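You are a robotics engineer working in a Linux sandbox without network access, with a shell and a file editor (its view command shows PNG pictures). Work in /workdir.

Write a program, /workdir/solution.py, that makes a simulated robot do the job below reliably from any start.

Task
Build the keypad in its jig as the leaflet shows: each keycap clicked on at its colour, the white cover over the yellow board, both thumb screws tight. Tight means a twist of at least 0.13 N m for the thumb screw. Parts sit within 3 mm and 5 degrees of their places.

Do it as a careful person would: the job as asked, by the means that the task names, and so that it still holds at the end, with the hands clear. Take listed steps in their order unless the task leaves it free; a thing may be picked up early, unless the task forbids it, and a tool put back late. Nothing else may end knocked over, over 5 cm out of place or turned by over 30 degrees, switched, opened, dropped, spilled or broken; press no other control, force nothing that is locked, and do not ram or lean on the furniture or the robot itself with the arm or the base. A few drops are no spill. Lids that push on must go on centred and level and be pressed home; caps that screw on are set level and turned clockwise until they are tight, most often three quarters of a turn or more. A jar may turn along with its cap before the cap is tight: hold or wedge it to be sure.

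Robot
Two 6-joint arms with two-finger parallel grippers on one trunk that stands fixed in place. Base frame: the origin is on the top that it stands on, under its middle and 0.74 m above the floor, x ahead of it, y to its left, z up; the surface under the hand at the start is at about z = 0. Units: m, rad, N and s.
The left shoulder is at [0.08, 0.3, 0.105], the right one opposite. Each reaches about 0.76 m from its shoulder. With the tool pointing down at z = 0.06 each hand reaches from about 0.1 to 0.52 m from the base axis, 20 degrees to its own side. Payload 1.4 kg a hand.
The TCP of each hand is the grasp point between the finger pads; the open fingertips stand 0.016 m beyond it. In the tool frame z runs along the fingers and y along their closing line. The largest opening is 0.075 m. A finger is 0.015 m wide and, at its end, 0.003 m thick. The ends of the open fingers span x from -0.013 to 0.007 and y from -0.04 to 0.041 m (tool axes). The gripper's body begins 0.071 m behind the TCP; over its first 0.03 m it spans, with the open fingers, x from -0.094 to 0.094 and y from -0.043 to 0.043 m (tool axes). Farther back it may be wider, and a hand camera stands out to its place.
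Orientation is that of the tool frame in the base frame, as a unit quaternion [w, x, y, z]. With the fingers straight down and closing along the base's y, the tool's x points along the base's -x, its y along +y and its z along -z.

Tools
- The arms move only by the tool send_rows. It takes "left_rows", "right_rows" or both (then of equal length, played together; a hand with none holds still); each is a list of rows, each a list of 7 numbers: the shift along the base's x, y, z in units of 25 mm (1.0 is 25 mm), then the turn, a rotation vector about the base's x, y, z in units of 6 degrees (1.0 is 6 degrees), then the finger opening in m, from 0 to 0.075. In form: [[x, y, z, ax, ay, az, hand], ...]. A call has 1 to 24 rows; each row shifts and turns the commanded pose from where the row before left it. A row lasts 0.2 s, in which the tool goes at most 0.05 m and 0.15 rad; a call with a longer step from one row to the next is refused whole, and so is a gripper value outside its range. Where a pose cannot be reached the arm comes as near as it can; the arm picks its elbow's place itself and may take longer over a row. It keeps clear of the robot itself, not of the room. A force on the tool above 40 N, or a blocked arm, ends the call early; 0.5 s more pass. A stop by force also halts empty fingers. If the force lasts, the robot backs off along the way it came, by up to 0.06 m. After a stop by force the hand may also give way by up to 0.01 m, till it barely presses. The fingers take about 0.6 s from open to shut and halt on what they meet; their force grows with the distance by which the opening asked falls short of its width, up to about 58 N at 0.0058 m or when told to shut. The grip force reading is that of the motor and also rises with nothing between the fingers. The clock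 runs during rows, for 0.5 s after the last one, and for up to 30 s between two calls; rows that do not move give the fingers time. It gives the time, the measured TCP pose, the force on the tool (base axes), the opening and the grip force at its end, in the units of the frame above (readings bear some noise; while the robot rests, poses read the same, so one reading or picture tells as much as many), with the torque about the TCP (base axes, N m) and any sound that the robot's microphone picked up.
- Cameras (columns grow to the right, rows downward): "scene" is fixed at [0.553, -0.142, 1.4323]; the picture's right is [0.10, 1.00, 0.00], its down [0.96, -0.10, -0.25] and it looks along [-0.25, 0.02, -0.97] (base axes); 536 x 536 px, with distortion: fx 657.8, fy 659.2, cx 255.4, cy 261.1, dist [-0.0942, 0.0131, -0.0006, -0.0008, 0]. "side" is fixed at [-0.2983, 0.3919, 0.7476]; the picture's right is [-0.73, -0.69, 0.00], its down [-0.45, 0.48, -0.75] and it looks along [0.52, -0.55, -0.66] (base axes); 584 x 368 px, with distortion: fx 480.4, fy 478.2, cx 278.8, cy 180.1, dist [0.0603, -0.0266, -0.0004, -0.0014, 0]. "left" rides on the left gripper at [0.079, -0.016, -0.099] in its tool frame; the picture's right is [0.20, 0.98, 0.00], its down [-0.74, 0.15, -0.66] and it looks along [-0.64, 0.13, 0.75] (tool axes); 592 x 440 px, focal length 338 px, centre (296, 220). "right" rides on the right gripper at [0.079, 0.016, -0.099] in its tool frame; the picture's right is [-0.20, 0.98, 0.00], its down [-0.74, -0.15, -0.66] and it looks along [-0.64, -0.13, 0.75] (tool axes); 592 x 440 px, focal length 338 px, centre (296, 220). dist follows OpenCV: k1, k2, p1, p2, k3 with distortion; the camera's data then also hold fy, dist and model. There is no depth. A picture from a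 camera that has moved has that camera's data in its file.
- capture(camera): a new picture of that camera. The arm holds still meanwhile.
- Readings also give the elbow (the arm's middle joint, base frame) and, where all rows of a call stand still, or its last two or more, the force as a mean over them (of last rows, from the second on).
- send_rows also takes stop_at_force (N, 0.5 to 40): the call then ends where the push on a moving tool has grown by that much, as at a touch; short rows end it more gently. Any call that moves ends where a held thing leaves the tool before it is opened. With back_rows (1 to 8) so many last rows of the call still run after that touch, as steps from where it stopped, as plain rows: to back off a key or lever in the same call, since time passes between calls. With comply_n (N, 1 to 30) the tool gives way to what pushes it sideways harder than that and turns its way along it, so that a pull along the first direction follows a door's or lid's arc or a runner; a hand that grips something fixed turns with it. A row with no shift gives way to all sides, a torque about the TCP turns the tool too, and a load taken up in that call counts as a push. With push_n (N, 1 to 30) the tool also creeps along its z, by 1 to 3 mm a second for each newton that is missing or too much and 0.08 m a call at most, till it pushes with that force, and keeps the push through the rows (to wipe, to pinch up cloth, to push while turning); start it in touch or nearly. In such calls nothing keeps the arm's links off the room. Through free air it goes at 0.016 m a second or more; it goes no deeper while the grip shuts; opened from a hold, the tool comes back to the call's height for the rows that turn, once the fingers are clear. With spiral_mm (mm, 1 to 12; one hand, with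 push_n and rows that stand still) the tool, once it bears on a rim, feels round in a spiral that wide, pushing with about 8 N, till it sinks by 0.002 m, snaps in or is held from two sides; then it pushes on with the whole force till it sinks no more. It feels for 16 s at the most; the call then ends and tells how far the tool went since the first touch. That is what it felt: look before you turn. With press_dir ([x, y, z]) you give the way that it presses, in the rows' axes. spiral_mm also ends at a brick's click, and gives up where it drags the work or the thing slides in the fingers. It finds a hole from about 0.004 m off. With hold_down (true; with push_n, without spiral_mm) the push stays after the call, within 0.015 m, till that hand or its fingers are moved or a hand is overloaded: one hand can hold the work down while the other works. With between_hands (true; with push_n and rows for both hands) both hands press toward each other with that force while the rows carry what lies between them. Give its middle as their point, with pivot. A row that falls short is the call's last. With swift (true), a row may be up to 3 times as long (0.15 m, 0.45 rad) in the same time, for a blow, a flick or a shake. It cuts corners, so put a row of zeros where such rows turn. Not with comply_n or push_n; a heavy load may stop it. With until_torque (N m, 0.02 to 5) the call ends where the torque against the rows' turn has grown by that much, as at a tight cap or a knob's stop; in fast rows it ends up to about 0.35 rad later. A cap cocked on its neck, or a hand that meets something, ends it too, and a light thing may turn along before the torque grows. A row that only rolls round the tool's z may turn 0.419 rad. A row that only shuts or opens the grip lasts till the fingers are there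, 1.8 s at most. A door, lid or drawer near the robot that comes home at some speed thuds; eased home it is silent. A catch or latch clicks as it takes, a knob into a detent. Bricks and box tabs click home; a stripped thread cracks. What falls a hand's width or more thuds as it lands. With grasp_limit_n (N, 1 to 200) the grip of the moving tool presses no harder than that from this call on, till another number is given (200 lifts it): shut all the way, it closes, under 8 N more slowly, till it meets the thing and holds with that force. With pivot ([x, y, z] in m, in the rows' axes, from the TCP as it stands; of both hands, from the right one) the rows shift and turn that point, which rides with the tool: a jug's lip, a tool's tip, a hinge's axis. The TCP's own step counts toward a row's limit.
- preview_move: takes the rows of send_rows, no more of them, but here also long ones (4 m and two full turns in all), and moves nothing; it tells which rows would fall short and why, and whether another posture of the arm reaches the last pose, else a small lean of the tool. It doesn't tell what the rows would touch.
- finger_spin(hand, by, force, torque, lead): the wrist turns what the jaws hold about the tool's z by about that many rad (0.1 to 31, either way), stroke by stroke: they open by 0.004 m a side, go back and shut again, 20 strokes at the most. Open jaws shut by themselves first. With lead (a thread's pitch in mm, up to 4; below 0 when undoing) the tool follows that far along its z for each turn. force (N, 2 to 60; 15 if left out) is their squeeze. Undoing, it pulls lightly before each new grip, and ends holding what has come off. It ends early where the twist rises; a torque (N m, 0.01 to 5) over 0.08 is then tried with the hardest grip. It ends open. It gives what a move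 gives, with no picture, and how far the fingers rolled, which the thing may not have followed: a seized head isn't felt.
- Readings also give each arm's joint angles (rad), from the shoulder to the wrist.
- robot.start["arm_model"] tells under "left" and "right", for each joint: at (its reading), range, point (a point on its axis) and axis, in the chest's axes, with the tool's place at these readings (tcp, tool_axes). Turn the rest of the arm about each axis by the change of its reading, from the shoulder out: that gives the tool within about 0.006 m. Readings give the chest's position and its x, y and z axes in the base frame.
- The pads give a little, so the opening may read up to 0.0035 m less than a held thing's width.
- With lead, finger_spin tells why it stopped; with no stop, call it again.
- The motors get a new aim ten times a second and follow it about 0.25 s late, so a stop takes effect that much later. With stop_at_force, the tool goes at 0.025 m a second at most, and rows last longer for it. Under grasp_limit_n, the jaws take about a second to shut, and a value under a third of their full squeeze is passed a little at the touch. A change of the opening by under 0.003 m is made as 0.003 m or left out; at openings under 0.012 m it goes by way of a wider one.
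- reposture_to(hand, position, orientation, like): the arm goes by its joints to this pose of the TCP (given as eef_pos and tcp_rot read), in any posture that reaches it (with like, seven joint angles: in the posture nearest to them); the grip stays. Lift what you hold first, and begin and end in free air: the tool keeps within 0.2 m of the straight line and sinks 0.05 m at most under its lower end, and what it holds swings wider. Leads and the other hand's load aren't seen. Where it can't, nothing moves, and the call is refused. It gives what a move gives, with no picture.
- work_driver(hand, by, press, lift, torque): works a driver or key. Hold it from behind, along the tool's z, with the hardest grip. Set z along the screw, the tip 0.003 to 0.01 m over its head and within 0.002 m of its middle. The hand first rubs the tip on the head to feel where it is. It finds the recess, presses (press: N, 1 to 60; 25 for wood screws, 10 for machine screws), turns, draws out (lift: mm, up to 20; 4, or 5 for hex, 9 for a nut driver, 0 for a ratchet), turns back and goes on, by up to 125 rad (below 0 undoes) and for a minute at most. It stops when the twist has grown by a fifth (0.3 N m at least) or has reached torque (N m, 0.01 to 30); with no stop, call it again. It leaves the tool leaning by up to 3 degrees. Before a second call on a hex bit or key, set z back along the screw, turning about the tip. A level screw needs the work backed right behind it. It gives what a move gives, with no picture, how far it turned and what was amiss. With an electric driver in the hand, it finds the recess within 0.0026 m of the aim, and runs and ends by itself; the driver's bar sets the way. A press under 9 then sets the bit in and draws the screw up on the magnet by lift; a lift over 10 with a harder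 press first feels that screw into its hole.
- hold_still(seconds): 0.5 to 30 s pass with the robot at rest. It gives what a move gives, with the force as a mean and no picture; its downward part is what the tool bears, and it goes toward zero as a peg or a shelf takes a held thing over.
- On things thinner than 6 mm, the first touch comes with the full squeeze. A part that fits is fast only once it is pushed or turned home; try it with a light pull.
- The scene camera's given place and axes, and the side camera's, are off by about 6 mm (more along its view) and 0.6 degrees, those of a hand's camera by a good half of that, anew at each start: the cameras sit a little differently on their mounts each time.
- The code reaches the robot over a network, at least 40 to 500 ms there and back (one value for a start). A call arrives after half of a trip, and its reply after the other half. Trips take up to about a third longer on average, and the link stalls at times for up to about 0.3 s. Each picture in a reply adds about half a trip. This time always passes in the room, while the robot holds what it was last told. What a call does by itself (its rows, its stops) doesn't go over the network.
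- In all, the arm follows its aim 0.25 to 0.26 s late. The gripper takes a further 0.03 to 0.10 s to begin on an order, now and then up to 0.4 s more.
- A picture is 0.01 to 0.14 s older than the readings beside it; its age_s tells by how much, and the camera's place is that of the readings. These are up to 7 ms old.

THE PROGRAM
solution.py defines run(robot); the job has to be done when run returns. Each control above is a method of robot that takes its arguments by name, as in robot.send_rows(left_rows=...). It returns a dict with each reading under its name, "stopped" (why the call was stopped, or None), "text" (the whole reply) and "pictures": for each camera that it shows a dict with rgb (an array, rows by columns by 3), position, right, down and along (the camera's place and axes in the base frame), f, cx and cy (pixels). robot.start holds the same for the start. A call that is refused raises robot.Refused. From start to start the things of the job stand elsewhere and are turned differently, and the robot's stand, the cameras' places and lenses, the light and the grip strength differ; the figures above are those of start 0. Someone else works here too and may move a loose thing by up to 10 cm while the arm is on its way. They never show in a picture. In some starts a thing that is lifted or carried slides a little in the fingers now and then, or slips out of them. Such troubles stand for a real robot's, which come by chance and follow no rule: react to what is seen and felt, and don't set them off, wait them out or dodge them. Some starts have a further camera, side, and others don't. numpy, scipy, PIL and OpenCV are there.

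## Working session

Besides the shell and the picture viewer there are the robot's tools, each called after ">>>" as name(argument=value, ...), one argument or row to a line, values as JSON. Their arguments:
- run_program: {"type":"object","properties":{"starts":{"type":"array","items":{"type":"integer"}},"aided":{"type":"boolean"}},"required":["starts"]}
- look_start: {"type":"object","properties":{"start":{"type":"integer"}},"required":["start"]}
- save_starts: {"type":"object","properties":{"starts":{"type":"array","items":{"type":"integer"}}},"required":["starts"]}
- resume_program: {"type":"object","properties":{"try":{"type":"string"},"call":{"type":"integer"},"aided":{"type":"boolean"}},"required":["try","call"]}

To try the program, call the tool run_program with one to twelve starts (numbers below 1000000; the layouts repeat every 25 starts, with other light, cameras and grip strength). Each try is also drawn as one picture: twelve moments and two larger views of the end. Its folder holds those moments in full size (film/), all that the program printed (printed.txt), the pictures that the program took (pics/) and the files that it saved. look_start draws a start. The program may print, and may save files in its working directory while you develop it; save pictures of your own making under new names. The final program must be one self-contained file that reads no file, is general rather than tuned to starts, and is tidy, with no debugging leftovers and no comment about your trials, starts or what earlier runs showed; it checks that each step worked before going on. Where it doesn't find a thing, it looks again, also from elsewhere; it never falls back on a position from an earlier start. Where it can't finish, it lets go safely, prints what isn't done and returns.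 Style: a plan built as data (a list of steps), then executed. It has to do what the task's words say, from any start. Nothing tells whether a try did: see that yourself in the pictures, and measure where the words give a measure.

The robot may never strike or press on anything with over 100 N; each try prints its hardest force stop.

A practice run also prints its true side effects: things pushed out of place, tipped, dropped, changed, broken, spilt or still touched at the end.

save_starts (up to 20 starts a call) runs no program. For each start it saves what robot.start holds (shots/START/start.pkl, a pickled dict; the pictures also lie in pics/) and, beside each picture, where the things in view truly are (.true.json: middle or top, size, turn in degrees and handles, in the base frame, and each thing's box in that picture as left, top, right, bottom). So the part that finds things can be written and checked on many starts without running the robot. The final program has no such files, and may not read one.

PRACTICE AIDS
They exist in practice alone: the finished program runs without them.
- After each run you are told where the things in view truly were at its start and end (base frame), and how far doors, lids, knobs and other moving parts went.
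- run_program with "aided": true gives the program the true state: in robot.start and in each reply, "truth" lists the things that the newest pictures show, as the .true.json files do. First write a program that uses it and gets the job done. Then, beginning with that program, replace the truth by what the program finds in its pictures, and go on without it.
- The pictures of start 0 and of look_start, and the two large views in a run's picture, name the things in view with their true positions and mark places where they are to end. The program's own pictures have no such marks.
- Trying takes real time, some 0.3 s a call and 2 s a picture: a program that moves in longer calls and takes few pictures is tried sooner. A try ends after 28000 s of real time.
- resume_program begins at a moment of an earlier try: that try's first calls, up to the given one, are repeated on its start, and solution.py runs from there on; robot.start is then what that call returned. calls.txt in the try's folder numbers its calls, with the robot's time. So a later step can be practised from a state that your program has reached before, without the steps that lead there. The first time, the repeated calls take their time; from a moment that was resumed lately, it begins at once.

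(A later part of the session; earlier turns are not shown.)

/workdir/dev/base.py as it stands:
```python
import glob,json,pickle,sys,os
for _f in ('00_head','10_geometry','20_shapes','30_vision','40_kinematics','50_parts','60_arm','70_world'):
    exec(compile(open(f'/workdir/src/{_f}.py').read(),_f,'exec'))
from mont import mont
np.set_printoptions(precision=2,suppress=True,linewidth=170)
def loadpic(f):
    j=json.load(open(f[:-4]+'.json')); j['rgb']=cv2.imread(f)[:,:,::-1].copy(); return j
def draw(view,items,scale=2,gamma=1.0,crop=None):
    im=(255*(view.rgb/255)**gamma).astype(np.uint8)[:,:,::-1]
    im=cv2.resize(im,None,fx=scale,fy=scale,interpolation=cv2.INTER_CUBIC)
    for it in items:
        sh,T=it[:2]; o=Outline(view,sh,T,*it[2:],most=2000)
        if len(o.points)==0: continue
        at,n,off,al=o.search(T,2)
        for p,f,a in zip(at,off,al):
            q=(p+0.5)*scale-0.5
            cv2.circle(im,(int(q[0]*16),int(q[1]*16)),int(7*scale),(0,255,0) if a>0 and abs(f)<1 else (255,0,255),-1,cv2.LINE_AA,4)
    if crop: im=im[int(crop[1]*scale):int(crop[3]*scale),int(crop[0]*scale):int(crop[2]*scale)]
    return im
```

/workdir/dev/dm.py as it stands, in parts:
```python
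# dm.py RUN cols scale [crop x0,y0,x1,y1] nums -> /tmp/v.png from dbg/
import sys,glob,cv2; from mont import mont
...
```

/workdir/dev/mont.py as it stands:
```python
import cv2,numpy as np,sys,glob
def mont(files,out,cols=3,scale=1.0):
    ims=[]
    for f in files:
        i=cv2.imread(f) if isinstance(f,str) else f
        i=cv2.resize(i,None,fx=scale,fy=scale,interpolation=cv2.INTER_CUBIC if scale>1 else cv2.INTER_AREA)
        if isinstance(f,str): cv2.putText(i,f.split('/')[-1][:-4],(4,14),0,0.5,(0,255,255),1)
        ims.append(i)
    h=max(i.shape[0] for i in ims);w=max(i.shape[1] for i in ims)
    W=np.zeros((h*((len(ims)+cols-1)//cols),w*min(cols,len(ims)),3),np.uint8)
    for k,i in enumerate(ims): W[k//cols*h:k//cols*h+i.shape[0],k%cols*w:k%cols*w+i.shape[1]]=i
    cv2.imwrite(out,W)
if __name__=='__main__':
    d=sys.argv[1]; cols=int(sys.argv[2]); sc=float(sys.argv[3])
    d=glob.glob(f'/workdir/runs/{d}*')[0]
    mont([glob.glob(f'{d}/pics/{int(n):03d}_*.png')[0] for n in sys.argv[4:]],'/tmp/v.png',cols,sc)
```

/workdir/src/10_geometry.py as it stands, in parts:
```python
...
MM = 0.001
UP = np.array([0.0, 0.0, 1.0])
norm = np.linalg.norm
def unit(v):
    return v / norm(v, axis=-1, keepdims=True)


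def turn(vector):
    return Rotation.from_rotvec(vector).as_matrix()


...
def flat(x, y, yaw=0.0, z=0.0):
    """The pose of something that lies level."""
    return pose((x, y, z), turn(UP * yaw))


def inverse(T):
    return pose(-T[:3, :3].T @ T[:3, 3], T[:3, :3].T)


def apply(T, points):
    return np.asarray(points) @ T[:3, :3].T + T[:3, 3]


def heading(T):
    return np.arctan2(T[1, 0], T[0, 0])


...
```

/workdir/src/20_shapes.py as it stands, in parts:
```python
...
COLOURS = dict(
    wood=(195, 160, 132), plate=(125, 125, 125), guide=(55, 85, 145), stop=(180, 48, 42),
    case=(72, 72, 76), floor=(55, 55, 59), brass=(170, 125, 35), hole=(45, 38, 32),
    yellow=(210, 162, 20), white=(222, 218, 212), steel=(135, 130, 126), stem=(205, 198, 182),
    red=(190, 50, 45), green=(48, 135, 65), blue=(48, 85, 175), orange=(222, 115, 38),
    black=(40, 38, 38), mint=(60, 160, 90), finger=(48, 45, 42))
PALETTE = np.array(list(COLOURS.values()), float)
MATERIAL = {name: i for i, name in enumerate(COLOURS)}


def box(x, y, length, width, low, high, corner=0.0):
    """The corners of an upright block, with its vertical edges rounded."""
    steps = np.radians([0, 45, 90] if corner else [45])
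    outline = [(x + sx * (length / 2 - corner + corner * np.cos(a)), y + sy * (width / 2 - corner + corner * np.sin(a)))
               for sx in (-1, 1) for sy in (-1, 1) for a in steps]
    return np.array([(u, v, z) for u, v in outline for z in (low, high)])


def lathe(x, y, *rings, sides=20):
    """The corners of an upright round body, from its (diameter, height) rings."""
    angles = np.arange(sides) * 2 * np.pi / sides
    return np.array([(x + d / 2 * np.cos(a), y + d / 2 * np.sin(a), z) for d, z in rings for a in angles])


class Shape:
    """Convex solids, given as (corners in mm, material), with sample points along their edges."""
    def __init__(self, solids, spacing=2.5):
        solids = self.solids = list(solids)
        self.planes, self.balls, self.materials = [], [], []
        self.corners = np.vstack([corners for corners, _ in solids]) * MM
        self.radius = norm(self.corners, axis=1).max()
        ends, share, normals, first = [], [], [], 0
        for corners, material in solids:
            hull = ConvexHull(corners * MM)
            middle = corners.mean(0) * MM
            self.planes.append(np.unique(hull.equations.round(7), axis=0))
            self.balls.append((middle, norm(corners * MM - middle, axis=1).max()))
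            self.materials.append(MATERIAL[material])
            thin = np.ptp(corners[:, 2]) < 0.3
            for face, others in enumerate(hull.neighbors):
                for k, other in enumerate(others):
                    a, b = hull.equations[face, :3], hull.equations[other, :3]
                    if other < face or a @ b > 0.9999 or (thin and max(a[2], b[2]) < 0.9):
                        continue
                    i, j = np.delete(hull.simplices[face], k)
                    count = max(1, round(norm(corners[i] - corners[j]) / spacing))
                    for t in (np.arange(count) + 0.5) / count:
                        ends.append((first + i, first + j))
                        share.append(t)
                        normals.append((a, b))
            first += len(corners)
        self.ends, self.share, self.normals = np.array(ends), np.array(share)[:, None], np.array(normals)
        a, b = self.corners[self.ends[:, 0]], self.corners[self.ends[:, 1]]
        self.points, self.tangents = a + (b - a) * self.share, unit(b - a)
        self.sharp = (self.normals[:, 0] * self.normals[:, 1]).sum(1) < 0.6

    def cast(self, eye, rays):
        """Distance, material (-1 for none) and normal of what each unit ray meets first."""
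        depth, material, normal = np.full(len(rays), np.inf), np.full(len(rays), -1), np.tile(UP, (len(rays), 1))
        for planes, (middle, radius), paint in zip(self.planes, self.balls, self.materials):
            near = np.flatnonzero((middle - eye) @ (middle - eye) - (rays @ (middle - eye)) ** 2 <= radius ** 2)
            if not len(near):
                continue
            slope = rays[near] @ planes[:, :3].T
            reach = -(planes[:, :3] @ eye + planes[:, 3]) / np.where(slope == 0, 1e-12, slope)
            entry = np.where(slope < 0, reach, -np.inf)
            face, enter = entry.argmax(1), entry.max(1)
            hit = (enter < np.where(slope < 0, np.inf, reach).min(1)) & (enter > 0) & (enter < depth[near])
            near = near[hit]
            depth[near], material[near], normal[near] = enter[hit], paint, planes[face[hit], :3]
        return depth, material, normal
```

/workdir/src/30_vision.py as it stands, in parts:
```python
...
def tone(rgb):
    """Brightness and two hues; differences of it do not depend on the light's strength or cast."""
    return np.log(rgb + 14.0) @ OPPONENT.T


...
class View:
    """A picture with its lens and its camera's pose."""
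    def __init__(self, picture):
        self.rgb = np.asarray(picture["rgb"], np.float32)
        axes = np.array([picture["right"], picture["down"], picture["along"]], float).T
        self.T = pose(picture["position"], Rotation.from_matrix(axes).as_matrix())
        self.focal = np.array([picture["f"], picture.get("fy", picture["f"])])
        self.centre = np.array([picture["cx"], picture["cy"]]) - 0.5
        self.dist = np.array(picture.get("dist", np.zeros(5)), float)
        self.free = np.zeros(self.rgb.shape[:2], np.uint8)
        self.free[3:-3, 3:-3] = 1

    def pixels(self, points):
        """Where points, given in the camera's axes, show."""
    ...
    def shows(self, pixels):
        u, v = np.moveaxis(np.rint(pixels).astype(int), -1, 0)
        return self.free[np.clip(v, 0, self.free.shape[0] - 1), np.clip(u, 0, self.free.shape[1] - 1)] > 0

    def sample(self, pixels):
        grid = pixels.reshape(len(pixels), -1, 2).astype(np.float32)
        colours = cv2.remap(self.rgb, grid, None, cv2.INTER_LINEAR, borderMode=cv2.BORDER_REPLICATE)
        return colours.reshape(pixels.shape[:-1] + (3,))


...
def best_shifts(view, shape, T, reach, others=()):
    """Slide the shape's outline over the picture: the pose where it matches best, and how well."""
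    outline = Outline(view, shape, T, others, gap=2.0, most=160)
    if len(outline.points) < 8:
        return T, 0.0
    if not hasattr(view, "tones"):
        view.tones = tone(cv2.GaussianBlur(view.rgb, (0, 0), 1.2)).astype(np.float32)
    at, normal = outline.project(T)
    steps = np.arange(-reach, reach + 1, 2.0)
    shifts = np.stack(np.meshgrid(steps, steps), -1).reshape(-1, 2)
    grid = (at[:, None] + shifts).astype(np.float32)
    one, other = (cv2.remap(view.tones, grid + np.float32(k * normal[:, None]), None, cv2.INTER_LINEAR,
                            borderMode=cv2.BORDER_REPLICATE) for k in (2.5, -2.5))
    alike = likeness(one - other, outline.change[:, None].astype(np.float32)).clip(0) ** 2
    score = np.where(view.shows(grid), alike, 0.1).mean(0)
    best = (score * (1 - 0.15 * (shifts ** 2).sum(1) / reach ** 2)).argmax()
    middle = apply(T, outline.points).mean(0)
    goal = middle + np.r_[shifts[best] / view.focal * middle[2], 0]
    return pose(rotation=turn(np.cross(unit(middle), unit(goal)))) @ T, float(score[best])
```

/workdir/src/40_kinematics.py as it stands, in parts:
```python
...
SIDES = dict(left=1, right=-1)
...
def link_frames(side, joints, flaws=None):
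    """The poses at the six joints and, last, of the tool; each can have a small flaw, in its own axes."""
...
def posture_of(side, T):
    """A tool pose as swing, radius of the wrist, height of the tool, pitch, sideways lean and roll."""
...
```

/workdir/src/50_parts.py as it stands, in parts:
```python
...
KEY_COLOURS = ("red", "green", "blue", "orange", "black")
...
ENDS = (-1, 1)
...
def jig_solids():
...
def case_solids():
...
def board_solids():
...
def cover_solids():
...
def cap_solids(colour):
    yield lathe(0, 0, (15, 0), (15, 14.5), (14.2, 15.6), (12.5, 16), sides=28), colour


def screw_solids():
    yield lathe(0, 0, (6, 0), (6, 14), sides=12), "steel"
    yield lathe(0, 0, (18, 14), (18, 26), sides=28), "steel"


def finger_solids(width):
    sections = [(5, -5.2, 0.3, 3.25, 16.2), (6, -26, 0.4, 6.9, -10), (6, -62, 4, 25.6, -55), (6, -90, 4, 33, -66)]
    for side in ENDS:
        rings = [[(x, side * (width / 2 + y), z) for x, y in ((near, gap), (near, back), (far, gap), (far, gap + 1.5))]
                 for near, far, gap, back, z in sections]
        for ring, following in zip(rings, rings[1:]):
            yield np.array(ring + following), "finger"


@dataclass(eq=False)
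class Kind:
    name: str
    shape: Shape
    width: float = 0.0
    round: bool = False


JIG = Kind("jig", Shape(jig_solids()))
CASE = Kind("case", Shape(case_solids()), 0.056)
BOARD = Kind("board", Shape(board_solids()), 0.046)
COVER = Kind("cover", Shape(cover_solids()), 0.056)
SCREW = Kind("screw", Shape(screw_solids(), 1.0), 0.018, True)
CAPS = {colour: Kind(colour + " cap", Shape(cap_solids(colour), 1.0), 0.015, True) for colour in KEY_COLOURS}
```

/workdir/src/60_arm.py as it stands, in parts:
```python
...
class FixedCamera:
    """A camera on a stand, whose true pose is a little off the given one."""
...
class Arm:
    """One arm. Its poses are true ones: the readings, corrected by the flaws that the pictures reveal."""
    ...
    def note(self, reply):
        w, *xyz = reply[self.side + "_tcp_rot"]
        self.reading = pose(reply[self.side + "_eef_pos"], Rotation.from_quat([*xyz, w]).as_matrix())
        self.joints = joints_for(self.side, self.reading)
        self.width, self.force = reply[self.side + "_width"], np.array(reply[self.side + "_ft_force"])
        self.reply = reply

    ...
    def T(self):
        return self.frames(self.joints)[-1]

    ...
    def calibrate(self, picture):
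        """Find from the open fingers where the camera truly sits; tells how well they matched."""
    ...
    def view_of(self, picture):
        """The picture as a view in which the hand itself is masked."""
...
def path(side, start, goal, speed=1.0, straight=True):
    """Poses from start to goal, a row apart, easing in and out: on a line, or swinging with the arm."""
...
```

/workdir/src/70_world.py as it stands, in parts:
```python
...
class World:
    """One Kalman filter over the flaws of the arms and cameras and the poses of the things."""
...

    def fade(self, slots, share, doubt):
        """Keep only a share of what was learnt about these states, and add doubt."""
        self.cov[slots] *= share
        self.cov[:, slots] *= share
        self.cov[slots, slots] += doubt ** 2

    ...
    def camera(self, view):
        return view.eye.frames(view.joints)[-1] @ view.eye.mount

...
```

>>> run_program(
  starts=[25,26,28,29,31,33],
  aided=true,
)

```text
start 25: the program ran to its end; ended at 33 s after 33 calls; force stops 0; side effects: none; picture: runs/019_start25/film.png
truly, at the start (base frame, m): grey keypad case middle [0.152, -0.003, 0.016], turned 98.0 degrees; yellow keypad board middle [0.274, 0.174, 0.019], turned -94.0 degrees; white keypad cover middle [0.471, 0.225, 0.011], turned 29.0 degrees; red keycap middle [0.161, -0.446, 0.008], turned -144.0 degrees; red keycap middle [0.241, -0.195, 0.008], turned -109.0 degrees; green keycap middle [0.301, -0.306, 0.008], turned -171.0 degrees; green keycap middle [0.229, -0.357, 0.008], turned -108.0 degrees; blue keycap middle [0.228, -0.473, 0.008], turned 93.0 degrees; blue keycap middle [0.336, -0.391, 0.008], turned -92.0 degrees; orange keycap middle [0.237, -0.293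, 0.008], turned 78.0 degrees; orange keycap middle [0.275, -0.534, 0.008], turned 47.0 degrees; black keycap middle [0.239, -0.396, 0.008], turned 169.0 degrees; black keycap middle [0.201, -0.437, 0.008], turned 121.0 degrees; thumb screw middle [0.412, -0.399, 0.017], turned -105.0 degrees; thumb screw middle [0.401, -0.441, 0.017], turned -105.0 degrees; board rest middle [0.274, 0.174, 0.007], turned -94.0 degrees
truly, at the end (base frame, m): grey keypad case middle [0.152, -0.003, 0.016], turned 98.0 degrees; yellow keypad board middle [0.274, 0.174, 0.019], turned -94.0 degrees; white keypad cover middle [0.471, 0.225, 0.011], turned 29.0 degrees; red keycap middle [0.161, -0.446, 0.008], turned -144.0 degrees; red keycap middle [0.241, -0.195, 0.008], turned -109.0 degrees; green keycap middle [0.301, -0.306, 0.008], turned -171.0 degrees; green keycap middle [0.229, -0.357, 0.008], turned -108.0 degrees; blue keycap middle [0.228, -0.473, 0.008], turned 93.0 degrees; blue keycap middle [0.336, -0.391, 0.008], turned -92.0 degrees; orange keycap middle [0.237, -0.293, 0.008], turned 78.0 degrees; orange keycap middle [0.275, -0.534, 0.008], turned 47.0 degrees; black keycap middle [0.239, -0.396, 0.008], turned 169.0 degrees; black keycap middle [0.201, -0.437, 0.008], turned 121.0 degrees; thumb screw middle [0.412, -0.399, 0.017], turned -105.0 degrees; thumb screw middle [0.401, -0.441, 0.017], turned -105.0 degrees; screw block middle [0.407, -0.42, 0.007], turned -105.0 degrees

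start 26: the program ran to its end; ended at 38 s after 33 calls; force stops 0; side effects: none; picture: runs/019_start26/film.png
truly, at the start (base frame, m): grey keypad case middle [0.096, 0.142, 0.016], turned -154.0 degrees; yellow keypad board middle [0.237, 0.353, 0.019], turned -96.0 degrees; white keypad cover middle [0.366, 0.164, 0.011], turned 89.0 degrees; red keycap middle [0.237, -0.413, 0.008], turned -39.0 degrees; red keycap middle [0.35, -0.168, 0.008], turned -66.0 degrees; green keycap middle [0.22, -0.193, 0.008], turned -58.0 degrees; green keycap middle [0.317, -0.237, 0.008], turned -55.0 degrees; blue keycap middle [0.246, -0.458, 0.008], turned 159.0 degrees; blue keycap middle [0.307, -0.297, 0.008], turned -118.0 degrees; orange keycap middle [0.154, -0.21, 0.008], turned -78.0 degrees; orange keycap middle [0.221, -0.498, 0.008], turned 34.0 degrees; black keycap middle [0.135, -0.31, 0.008], turned -139.0 degrees; black keycap middle [0.355, -0.408, 0.008], turned 46.0 degrees; thumb screw middle [0.191, -0.095, 0.013], turned -2.0 degrees; thumb screw middle [0.44, -0.285, 0.017], turned -70.0 degrees; screw block middle [0.432, -0.265, 0.007], turned -70.0 degrees
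truly, at the end (base frame, m): grey keypad case middle [0.096, 0.142, 0.016], turned -154.0 degrees; yellow keypad board middle [0.237, 0.353, 0.019], turned -96.0 degrees; white keypad cover middle [0.366, 0.164, 0.011], turned 89.0 degrees; red keycap middle [0.237, -0.413, 0.008], turned -39.0 degrees; red keycap middle [0.35, -0.168, 0.008], turned -66.0 degrees; green keycap middle [0.22, -0.193, 0.008], turned -58.0 degrees; green keycap middle [0.317, -0.237, 0.008], turned -55.0 degrees; blue keycap middle [0.246, -0.458, 0.008], turned 159.0 degrees; blue keycap middle [0.307, -0.297, 0.008], turned -118.0 degrees; orange keycap middle [0.154, -0.21, 0.008], turned -78.0 degrees; black keycap middle [0.135, -0.31, 0.008], turned -139.0 degrees; black keycap middle [0.355, -0.408, 0.008], turned 46.0 degrees; thumb screw middle [0.191, -0.095, 0.013], turned -2.0 degrees; thumb screw middle [0.44, -0.285, 0.017], turned -70.0 degrees; board rest middle [0.237, 0.353, 0.007], turned -96.0 degrees; screw block middle [0.432, -0.265, 0.007], turned -70.0 degrees

start 28: the program ran to its end; ended at 31 s after 33 calls; force stops 0; side effects: none; picture: runs/019_start28/film.png
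truly, at the start (base frame, m): grey keypad case middle [0.234, 0.172, 0.016], turned -92.0 degrees; yellow keypad board middle [0.237, 0.449, 0.019], turned -119.0 degrees; white keypad cover middle [0.461, 0.549, 0.011], turned 32.0 degrees; red keycap middle [0.28, -0.227, 0.008], turned -9.0 degrees; red keycap middle [0.356, -0.015, 0.008], turned 10.0 degrees; green keycap middle [0.169, 0.076, 0.008], turned -54.0 degrees; green keycap middle [0.284, -0.117, 0.008], turned 125.0 degrees; blue keycap middle [0.378, -0.183, 0.008], turned 89.0 degrees; blue keycap middle [0.176, -0.071, 0.008], turned -88.0 degrees; orange keycap middle [0.392, 0.024, 0.008], turned -122.0 degrees; orange keycap middle [0.208, -0.193, 0.008], turned 24.0 degrees; black keycap middle [0.231, -0.112, 0.008], turned -87.0 degrees; black keycap middle [0.337, -0.261, 0.008], turned 104.0 degrees; thumb screw middle [0.509, -0.124, 0.013], turned -97.0 degrees; thumb screw middle [0.458, -0.076, 0.013], turned -175.0 degrees; leaflet middle [0.586, 0.165, 0.133], turned -89.0 degrees
truly, at the end (base frame, m): grey keypad case middle [0.234, 0.172, 0.016], turned -92.0 degrees; yellow keypad board middle [0.237, 0.449, 0.019], turned -119.0 degrees; white keypad cover middle [0.461, 0.549, 0.011], turned 32.0 degrees; red keycap middle [0.28, -0.227, 0.008], turned -9.0 degrees; red keycap middle [0.356, -0.015, 0.008], turned 10.0 degrees; green keycap middle [0.169, 0.076, 0.008], turned -54.0 degrees; green keycap middle [0.284, -0.117, 0.008], turned 125.0 degrees; blue keycap middle [0.378, -0.183, 0.008], turned 89.0 degrees; blue keycap middle [0.176, -0.071, 0.008], turned -88.0 degrees; orange keycap middle [0.392, 0.024, 0.008], turned -122.0 degrees; orange keycap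 middle [0.208, -0.193, 0.008], turned 24.0 degrees; black keycap middle [0.231, -0.112, 0.008], turned -87.0 degrees; black keycap middle [0.337, -0.261, 0.008], turned 104.0 degrees; thumb screw middle [0.509, -0.124, 0.013], turned -97.0 degrees; thumb screw middle [0.458, -0.076, 0.013], turned -175.0 degrees; board rest middle [0.237, 0.449, 0.007], turned -119.0 degrees

start 29: the program ran to its end; ended at 34 s after 33 calls; force stops 0; side effects: none; picture: runs/019_start29/film.png
truly, at the start (base frame, m): grey keypad case middle [0.214, 0.207, 0.016], turned -101.0 degrees; yellow keypad board middle [0.159, 0.456, 0.019], turned -65.0 degrees; white keypad cover middle [0.367, 0.508, 0.011], turned -89.0 degrees; red keycap middle [0.168, -0.096, 0.008], turned 141.0 degrees; red keycap middle [0.269, -0.044, 0.008], turned -113.0 degrees; green keycap middle [0.067, 0.041, 0.008], turned 136.0 degrees; green keycap middle [0.386, -0.077, 0.008], turned -67.0 degrees; blue keycap middle [0.266, -0.174, 0.008], turned 72.0 degrees; blue keycap middle [0.142, -0.144, 0.008], turned 105.0 degrees; orange keycap middle [0.253, -0.098, 0.008], turned -86.0 degrees; orange keycap middle [0.369, -0.183, 0.008], turned -105.0 degrees; black keycap middle [0.259, -0.132, 0.008], turned 70.0 degrees; black keycap middle [0.309, -0.234, 0.008], turned -110.0 degrees; thumb screw middle [0.376, -0.13, 0.013], turned 151.0 degrees; thumb screw middle [0.433, -0.079, 0.017], turned -92.0 degrees; screw block middle [0.434, -0.057, 0.007], turned -92.0 degrees
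truly, at the end (base frame, m): grey keypad case middle [0.214, 0.207, 0.016], turned -101.0 degrees; yellow keypad board middle [0.159, 0.456, 0.019], turned -65.0 degrees; white keypad cover middle [0.367, 0.508, 0.011], turned -89.0 degrees; red keycap middle [0.168, -0.096, 0.008], turned 141.0 degrees; red keycap middle [0.269, -0.044, 0.008], turned -113.0 degrees; green keycap middle [0.067, 0.041, 0.008], turned 136.0 degrees; green keycap middle [0.386, -0.077, 0.008], turned -67.0 degrees; blue keycap middle [0.266, -0.174, 0.008], turned 72.0 degrees; blue keycap middle [0.142, -0.144, 0.008], turned 105.0 degrees; orange keycap middle [0.253, -0.098, 0.008], turned -86.0 degrees; orange keycap middle [0.369, -0.183, 0.008], turned -105.0 degrees; black keycap middle [0.259, -0.132, 0.008], turned 70.0 degrees; black keycap middle [0.309, -0.234, 0.008], turned -110.0 degrees; thumb screw middle [0.376, -0.13, 0.013], turned 151.0 degrees; thumb screw middle [0.433, -0.079, 0.017], turned -92.0 degrees; board rest middle [0.159, 0.456, 0.007], turned -65.0 degrees

start 31: the program ran to its end; ended at 48 s after 33 calls; force stops 0; side effects: none; picture: runs/019_start31/film.png
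truly, at the start (base frame, m): grey keypad case middle [0.218, -0.049, 0.016], turned -103.0 degrees; yellow keypad board middle [0.222, 0.197, 0.019], turned -85.0 degrees; white keypad cover middle [0.423, 0.061, 0.011], turned -95.0 degrees; red keycap middle [0.12, -0.457, 0.008], turned -107.0 degrees; red keycap middle [0.44, -0.254, 0.008], turned 13.0 degrees; green keycap middle [0.155, -0.236, 0.008], turned -52.0 degrees; green keycap middle [0.256, -0.409, 0.008], turned -53.0 degrees; blue keycap middle [0.339, -0.435, 0.008], turned 43.0 degrees; blue keycap middle [0.123, -0.388, 0.008], turned -151.0 degrees; orange keycap middle [0.26, -0.269, 0.008], turned -102.0 degrees; orange keycap middle [0.317, -0.528, 0.008], turned -8.0 degrees; black keycap middle [0.308, -0.387, 0.008], turned -161.0 degrees; black keycap middle [0.179, -0.48, 0.008], turned -119.0 degrees; thumb screw middle [0.385, -0.378, 0.017], turned -90.0 degrees; thumb screw middle [0.354, -0.318, 0.013], turned 124.0 degrees; board rest middle [0.222, 0.197, 0.007], turned -85.0 degrees
truly, at the end (base frame, m): grey keypad case middle [0.218, -0.049, 0.016], turned -103.0 degrees; yellow keypad board middle [0.222, 0.197, 0.019], turned -85.0 degrees; white keypad cover middle [0.423, 0.061, 0.011], turned -95.0 degrees; red keycap middle [0.12, -0.457, 0.008], turned -107.0 degrees; red keycap middle [0.44, -0.254, 0.008], turned 13.0 degrees; green keycap middle [0.155, -0.236, 0.008], turned -52.0 degrees; green keycap middle [0.256, -0.409, 0.008], turned -53.0 degrees; blue keycap middle [0.339, -0.435, 0.008], turned 43.0 degrees; blue keycap middle [0.123, -0.388, 0.008], turned -151.0 degrees; orange keycap middle [0.26, -0.269, 0.008], turned -102.0 degrees;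 orange keycap middle [0.317, -0.528, 0.008], turned -8.0 degrees; black keycap middle [0.308, -0.387, 0.008], turned -161.0 degrees; black keycap middle [0.179, -0.48, 0.008], turned -119.0 degrees; thumb screw middle [0.385, -0.378, 0.017], turned -90.0 degrees; thumb screw middle [0.354, -0.318, 0.013], turned 124.0 degrees; board rest middle [0.222, 0.197, 0.007], turned -85.0 degrees

start 33: the program ran to its end; ended at 48 s after 33 calls; force stops 0; side effects: none; picture: runs/019_start33/film.png
truly, at the start (base frame, m): grey keypad case middle [0.206, 0.216, 0.016], turned 100.0 degrees; yellow keypad board middle [0.219, 0.473, 0.019], turned -125.0 degrees; white keypad cover middle [0.406, 0.473, 0.011], turned -67.0 degrees; red keycap middle [0.153, -0.095, 0.008], turned -95.0 degrees; red keycap middle [0.27, 0.042, 0.008], turned 46.0 degrees; green keycap middle [0.173, -0.012, 0.008], turned -97.0 degrees; green keycap middle [0.195, -0.142, 0.008], turned -62.0 degrees; blue keycap middle [0.272, -0.286, 0.008], turned 58.0 degrees; blue keycap middle [0.289, -0.157, 0.008], turned 15.0 degrees; orange keycap middle [0.333, -0.098, 0.008], turned -74.0 degrees; orange keycap middle [0.261, -0.211, 0.008], turned 106.0 degrees; black keycap middle [0.311, 0.001, 0.008], turned -82.0 degrees; black keycap middle [0.271, -0.097, 0.008], turned 51.0 degrees; thumb screw middle [0.45, 0.08, 0.013], turned -55.0 degrees; thumb screw middle [0.452, 0.001, 0.013], turned 107.0 degrees; leaflet middle [0.595, 0.172, 0.133], turned -91.0 degrees
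truly, at the end (base frame, m): grey keypad case middle [0.206, 0.216, 0.016], turned 100.0 degrees; yellow keypad board middle [0.219, 0.473, 0.019], turned -125.0 degrees; white keypad cover middle [0.406, 0.473, 0.011], turned -67.0 degrees; red keycap middle [0.153, -0.095, 0.008], turned -95.0 degrees; red keycap middle [0.27, 0.042, 0.008], turned 46.0 degrees; green keycap middle [0.173, -0.012, 0.008], turned -97.0 degrees; green keycap middle [0.195, -0.142, 0.008], turned -62.0 degrees; blue keycap middle [0.272, -0.286, 0.008], turned 58.0 degrees; blue keycap middle [0.289, -0.157, 0.008], turned 15.0 degrees; orange keycap middle [0.333, -0.098, 0.008], turned -74.0 degrees; orange keycap middle [0.261, -0.211, 0.008], turned 106.0 degrees; black keycap middle [0.311, 0.001, 0.008], turned -82.0 degrees; black keycap middle [0.271, -0.097, 0.008], turned 51.0 degrees; thumb screw middle [0.45, 0.08, 0.013], turned -55.0 degrees; thumb screw middle [0.452, 0.001, 0.013], turned 107.0 degrees; board rest middle [0.219, 0.473, 0.007], turned -125.0 degrees
```

```bash
cd /workdir; ls runs
```

```text
003_start3
004_start0
005_start0
006_start0
007_start0
008_start2
009_start2
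010_start2
011_start2
012_start2
013_start2
014_start2
015_start2
016_start2
017_start2
018_start2
019_start25
019_start26
019_start28
019_start29
019_start31
019_start33
```

```bash
cd /workdir
cat > dev/sv.py <<'EOF'
# offline access to survey data
from base import *
sys.path.insert(0,'/tmp')
def unpack(p):
    p=dict(p); p['rgb']=cv2.imdecode(p['rgb'],1); return p
class Fake:
    pass
def starts(): return sorted(int(f.split('_start')[1].split('/')[0]) for f in glob.glob('/workdir/runs/*/survey.pkl') if int(f.split('/')[3][:3])>=19)
def load(n):
    start,log=pickle.load(open(sorted(glob.glob(f'/workdir/runs/*_start{n}/survey.pkl'))[-1],'rb'))
    r=Fake(); r.start=dict(start,pictures={k:unpack(p) for k,p in start['pictures'].items()})
    arms={h:Arm(r,h) for h in SIDES}; cam=FixedCamera(r,'scene'); views=[]
    v=View(r.start['pictures']['scene']); v.eye,v.joints=cam,None; views.append(v)
    for h,a in arms.items(): a.calibrate(r.start['pictures'][h]); views.append(a.view_of(r.start['pictures'][h]))
    truth={}
    for h,rep,p,tr in log:
        if h=='scene': v=View(unpack(p)); v.eye,v.joints=cam,None
        else: arms[h].note(rep); v=arms[h].view_of(unpack(p))
        views.append(v)
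        for t in (tr['things'] if isinstance(tr,dict) else tr or []): truth[(t['name'],tuple(t['centre']))]=t
    return r,arms,cam,World([*arms.values(),cam]),views,list(truth.values())
EOF
cat > /tmp/t20.py <<'EOF'
import sys; sys.path.insert(0,'/workdir/dev')
from sv import *
ims=[]
for n in map(int,sys.argv[1:]):
    r,arms,cam,w,views,truth=load(n)
    X,Y=np.meshgrid(np.arange(0.72,0,-0.0018),np.arange(0.7,-0.65,-0.0018),indexing='ij'); S=0;W=1e-9
    for v in views[1:-1]:
        C=w.camera(v); P=apply(inverse(C),np.stack([X,Y,X*0+0.01],-1)); uv=v.pixels(P)
        wt=v.shows(uv)*(P[...,2]>0)*(C[2,3]/norm(P,axis=-1))**6
        S=S+v.sample(uv)*wt[...,None]; W=W+wt
    im=np.ascontiguousarray((S/W[...,None])[:,:,::-1].astype(np.uint8)); cv2.putText(im,str(n),(5,20),0,0.7,(0,255,255),2); ims.append(im)
mont(ims,'/tmp/v.png',2)
EOF
python3 /tmp/t20.py 25 26 28 29 31 33
```

```text
(no output)
```

View /tmp/v.png

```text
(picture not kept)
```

```bash
cd /workdir; cat > /tmp/t21.py <<'EOF'
import sys; sys.path.insert(0,'/workdir/dev')
from sv import *
ims=[]
for n in starts():
    r,arms,cam,w,views,truth=load(n); k=0
    for t in truth:
        if t['name']=='thumb screw' and t['centre'][2]<0.015:
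            out=[]
            for v in views:
                P=apply(inverse(w.camera(v)),np.array(t['centre'])); uv=v.pixels(P)
                if P[2]>0 and v.shows(uv): out.append((norm(P),v,uv))
            out.sort(key=lambda o:o[0])
            for d,v,uv in out[:3]+out[-1:]:
                s=int(v.focal[0]*0.045/d); c=cv2.getRectSubPix(v.rgb,(2*s,2*s),tuple(map(float,uv))); c=cv2.resize(c,(180,180),interpolation=cv2.INTER_CUBIC).clip(0,255).astype(np.uint8)[:,:,::-1].copy()
                cv2.putText(c,f'{n} {d:.2f}',(3,14),0,0.5,(0,0,255),1); ims.append(c)
mont(ims,'/tmp/v.png',8)
EOF
python3 /tmp/t21.py
```

```text
(no output)
```

View /tmp/v.png

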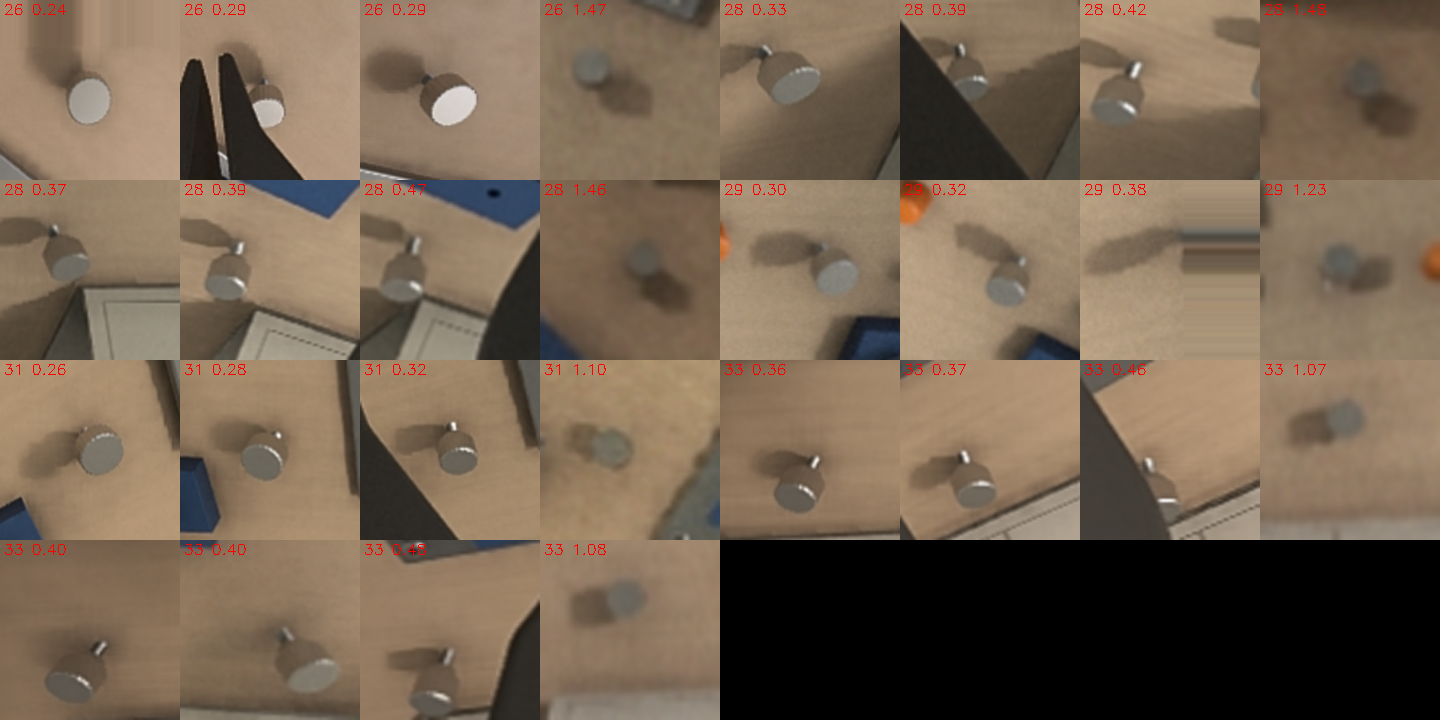

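```bash
cd /workdir; python3 - <<'EOF'
import re
p='src/20_shapes.py'; s=open(p).read()
s=s.replace('''black=(40, 38, 38), mint=(60, 160, 90), finger=(48, 45, 42))''','''black=(40, 38, 38), mint=(60, 160, 90), finger=(48, 45, 42), paper=(215, 208, 192),
    knurl=(200, 170, 145), shine=(205, 202, 196), gloom=(66, 64, 60))''')
s=s.replace('''MATERIAL = {name: i for i, name in enumerate(COLOURS)}
''','''MATERIAL = {name: i for i, name in enumerate(COLOURS)}
SLABS = unit(np.array([(np.cos(a), np.sin(a), 0) for a in np.arange(8) * np.pi / 4]
                      + [UP, -UP, (0, 265, 96.5), (0, -265, 96.5)]))
''')
s=s.replace('''        self.radius = norm(self.corners, axis=1).max()
''','''        self.radius = norm(self.corners, axis=1).max()
        self.bounds = np.array([(corners * MM @ SLABS.T).max(0) for corners, _ in solids if np.ptp(corners[:, 2]) > 0.3])
''')
s=s.replace('''    def cast(self, eye, rays):''','''    def distance(self, points):
        """A lower bound of how far each point is from the shape."""
        return ((points @ SLABS.T)[:, None] - self.bounds).max(2).min(1)

    def cast(self, eye, rays):''')
open(p,'w').write(s)
p='src/50_parts.py'; s=open(p).read()
a=s.index('def screw_solids'); b=s.index('def finger_solids')
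s=s[:a]+'''def screw_solids(top):
    yield lathe(0, 0, (5, 0), (5, 10), sides=8), "steel"
    yield lathe(0, 0, (17.8, 10), (17.8, 25.9), sides=28), "knurl"
    yield lathe(0, 0, (17.8, 25.9), (17.8, 26), sides=28), top


def block_solids():
    yield box(0, 0, 90, 36, 0, 14), "guide"


def rest_solids():
    yield box(0, 0, 170, 50, 0, 4), "case"
    for end in ENDS:
        yield box(62 * end, 0, 14, 54, 0, 13), "case"


def leaflet_solids():
    yield np.vstack([box(0, 0, 420, 193, 0, 1), box(0, 0, 420, 1, 264, 265)]), "paper"


'''+s[b:]
a=s.index('@dataclass(eq=False)')
s=s[:a]+'''@dataclass(eq=False)
class Kind:
    """A sort of thing: its looks, the height at which it shows, and the width at which it is gripped."""
    name: str
    looks: list
    level: float
    width: float = 0.0
    round: bool = False

    @property
    def shape(self):
        return self.looks[0]


JIG = Kind("jig", [Shape(jig_solids())], 0.008)
LEAFLET = Kind("leaflet", [Shape(leaflet_solids(), 6.0)], 0.008)
BLOCK = Kind("screw block", [Shape(block_solids())], 0.008)
REST = Kind("board rest", [Shape(rest_solids())], 0.008)
CASE = Kind("case", [Shape(case_solids())], 0.008, 0.056)
BOARD = Kind("board", [Shape(board_solids())], 0.017, 0.046)
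COVER = Kind("cover", [Shape(cover_solids())], 0.025, 0.056)
SCREW = Kind("thumb screw", [Shape(screw_solids(top), 1.0) for top in ("steel", "shine", "gloom")], 0.025, 0.018, True)
CAPS = {colour: Kind(colour + " keycap", [Shape(cap_solids(colour), 1.0)], 0.008, 0.015, True) for colour in KEY_COLOURS}

'''
open(p,'w').write(s)
EOF
cat > src/72_search.py <<'EOF'

# ---------------------------------------------------------------- finding things on the table

CELL = 0.003
CELLS = np.stack(np.meshgrid(np.arange(-0.55, 0.8, CELL), np.arange(-0.75, 0.78, CELL), indexing="ij"), -1)
WOOD = tone(PALETTE[MATERIAL["wood"]])


def contrast(view):
    """The picture's tones, less those of the bare table nearby."""
    if view.contrast is None:
        tones = tone(cv2.GaussianBlur(view.rgb, (0, 0), 1.0)).astype(np.float32)
        small, hue = tones[::4, ::4], WOOD[1:]
        for width in (0.08, 0.06, 0.05, 0.05):
            bare = np.exp(-0.5 * (norm(small[..., 1:] - hue, axis=-1) / width) ** 2) * view.free[::4, ::4] + 1e-9
            usual = np.average(small, (0, 1), bare)
            hue = usual[1:]
        near = cv2.GaussianBlur(np.dstack([small * bare[..., None], bare]), (0, 0), 9) + 0.02 * np.r_[usual, 1]
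        view.contrast = tones - cv2.resize((near[..., :3] / near[..., 3:]).astype(np.float32), tones.shape[1::-1])
    return view.contrast


def overhead(world, views, level):
    """What the views show on a level plane: per cell the mean contrast, its mean square, and a weight."""
    points = np.dstack([CELLS, np.full(CELLS.shape[:2], level)]).astype(np.float32)
    total = np.zeros(CELLS.shape[:2] + (7,), np.float32)
    for view in views:
        camera = world.camera(view)
        seen = apply(inverse(camera).astype(np.float32), points)
        pixels, far = view.pixels(seen).astype(np.float32), norm(seen, axis=-1)
        weight = view.shows(pixels) * (seen[..., 2] > 0) * (view.focal[0] / 1000 / far) ** 2 * (camera[2, 3] / far) ** 3
        shown = weight > 0
        for leaflet in world.of(LEAFLET):
            into = inverse(leaflet.T) @ camera
            weight[shown] *= LEAFLET.shape.cast(into[:3, 3], unit(seen[shown]) @ into[:3, :3].T)[1] < 0
        values = cv2.remap(contrast(view), pixels, None, cv2.INTER_LINEAR)
        total += np.dstack([values, values ** 2, np.ones_like(far)]) * weight[..., None]
    return total / (total[..., 6:] + 0.02)


def template(shape, yaw, rim):
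    """The contrast that the shape shows from above, and the cells that it and a rim of table cover."""
    size = int((norm(shape.corners[:, :2], axis=1).max() + rim) / CELL)
    steps = np.arange(-size, size + 1) * CELL
    points = np.stack(np.meshgrid(steps, steps, [0.0], indexing="ij"), -1).reshape(-1, 3) @ turn(UP * yaw)
    _, material, _ = shape.cast(100 * UP, unit(points - 100 * UP))
    inside = (material >= 0).reshape(len(steps), -1)
    tones = (tone(PALETTE[material]) - WOOD).reshape(len(steps), -1, 3) * inside[..., None]
    around = cv2.distanceTransform((~inside).astype(np.uint8), cv2.DIST_L2, 3) * CELL <= rim
    return cv2.GaussianBlur(tones.astype(np.float32), (0, 0), 0.8), around.astype(np.float32)


def likely_places(kind, mosaic, most=5):
    """Where the mosaic looks most like this kind of thing, as (likeness, pose), best first."""
    care = np.float32([0.1 if kind is SCREW else 1, 1, 1])
    best, angle = np.zeros(CELLS.shape[:2], np.float32), np.zeros(CELLS.shape[:2])
    tones, around = template(kind.shape, 0.0, 0.006 if kind.round else 0.04 if kind is LEAFLET else 0.012)
    squares, weight = mosaic[..., 3:6] @ care, mosaic[..., 6].copy()
    for degrees in range(0, 1 if kind.round else 360, 6):
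        spin = cv2.getRotationMatrix2D(((len(around) - 1) / 2,) * 2, degrees, 1)
        expected, cover = (cv2.warpAffine(image, spin, around.shape) for image in (tones, around))
        power = expected ** 2 @ care
        score = 2 * sum(cv2.filter2D(mosaic[..., c], -1, expected[..., c] * care[c]) for c in range(3)) / (
            cv2.filter2D(squares, -1, cover) + cv2.filter2D(weight, -1, 0.7 * power) + 0.3 * power.sum())
        angle[score > best] = np.radians(degrees)
        best = np.maximum(best, score)
    places = []
    for _ in range(most):
        cell = np.unravel_index(best.argmax(), best.shape)
        places.append((float(best[cell]), flat(*CELLS[cell], angle[cell])))
        best[norm(CELLS - CELLS[cell], axis=-1) < (0.02 if kind.round else 0.05)] = 0
    return places

EOF
python3 - <<'EOF'
p='/workdir/src/30_vision.py'; s=open(p).read()
s=s.replace("        self.free[3:-3, 3:-3] = 1\n","        self.free[3:-3, 3:-3] = 1\n        self.tones = self.contrast = None\n").replace('if not hasattr(view, "tones"):','if view.tones is None:')
open(p,'w').write(s)
p='/workdir/src/70_world.py'; s=open(p).read()
s=s.replace('''    def fade(self''','''    def of(self, kind):
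        return [thing for thing in self.things if thing.kind is kind]

    def fade(self''')
open(p,'w').write(s)
p='/workdir/dev/base.py'; s=open(p).read()
s=s.replace("for _f in ('00_head','10_geometry','20_shapes','30_vision','40_kinematics','50_parts','60_arm','70_world'):\n    exec(compile(open(f'/workdir/src/{_f}.py').read(),_f,'exec'))","for _f in sorted(glob.glob('/workdir/src/*.py')):\n    exec(compile(open(_f).read(),_f,'exec'))")
open(p,'w').write(s)
EOF
cat > /tmp/t22.py <<'EOF'
import sys,time; sys.path.insert(0,'/workdir/dev')
from sv import *
f=lambda s,T:f'{s:.2f}({T[0,3]*1e3:.0f},{T[1,3]*1e3:.0f},{np.degrees(heading(T)):.0f})'
for n in starts():
    r,arms,cam,w,views,truth=load(n); views=[v for v in views if v.joints is None or posture_of(v.eye.side,link_frames(v.eye.side,v.joints)[-1])[1]<0.25]
    t0=time.time(); m=overhead(w,views,0.008); t1=time.time()
    print(n,len(views),[(t['centre'],t['yaw'],t['size']) for t in truth if t['name']=='leaflet'])
    for k in (JIG,LEAFLET,CASE): print('  ',k.name,*[f(*p) for p in likely_places(k,m,4)],round(time.time()-t1,1)); t1=time.time()
EOF
python3 /tmp/t22.py
```

```text
25 12 [([0.521, -0.109, 0.133], -85.0, [0.42, 0.193, 0.265])]
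   jig 0.71(326,-129,-90) 0.61(329,-180,96) 0.55(377,-132,-114) 0.54(326,-78,-84) 2.1
   leaflet 0.62(-283,-750,0) 0.61(-283,-699,174) 0.60(-172,-744,90) 0.60(-238,-723,-30) 2.5
   case 0.76(152,6,102) 0.75(59,-306,90) 0.71(53,294,-90) 0.71(143,57,96) 3.2
26 12 []
   jig 0.76(284,15,-90) 0.59(284,-36,90) 0.56(284,66,-90) 0.55(224,105,-54) 2.2
   leaflet 0.69(68,-738,174) 0.68(20,-720,162) 0.67(119,-744,174) 0.66(-28,-705,-24) 2.5
   case 0.85(101,147,24) 0.78(-79,270,102) 0.78(53,123,-156) 0.78(56,-297,-84) 3.2
28 11 []
   jig 0.66(329,168,-90) 0.59(287,198,-66) 0.56(335,117,96) 0.56(332,222,-90) 2.2
   leaflet 0.44(233,-720,-84) 0.43(182,-714,108) 0.43(281,-705,102) 0.42(218,-672,108) 2.5
   case 0.78(230,189,90) 0.74(-277,78,-18) 0.74(62,-324,-90) 0.74(62,303,-84) 3.2
29 11 [([0.597, 0.072, 0.133], -97.0, [0.42, 0.193, 0.265])]
   jig 0.69(347,177,-96) 0.64(341,126,84) 0.59(371,42,-66) 0.59(281,147,-48) 2.2
   leaflet 0.54(701,-90,-48) 0.52(725,-135,-42) 0.51(671,-48,132) 0.51(770,-111,168) 2.7
   case 0.83(56,-315,-90) 0.82(59,285,-90) 0.80(-157,-303,150) 0.78(56,-366,-90) 3.3
31 12 []
   jig 0.79(335,-132,-90) 0.65(332,-183,90) 0.62(278,-138,-54) 0.61(347,-309,-84) 2.3
   leaflet 0.55(593,-159,90) 0.53(605,-219,96) 0.51(593,-108,90) 0.50(620,-267,-78) 2.5
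   case 0.83(218,-51,-102) 0.76(68,-303,-84) 0.74(71,288,-96) 0.72(206,-102,-102) 3.3
33 11 [([0.595, 0.172, 0.133], -91.0, [0.42, 0.193, 0.265])]
   jig 0.67(335,168,-96) 0.61(332,117,90) 0.58(263,141,-42) 0.55(260,192,-36) 2.2
   leaflet 0.67(-289,-378,-174) 0.64(-337,-396,-168) 0.63(-289,-429,-162) 0.61(-244,-402,12) 2.4
   case 0.79(53,300,-90) 0.77(206,213,96) 0.73(212,162,-84) 0.72(53,249,-90) 3.2
```

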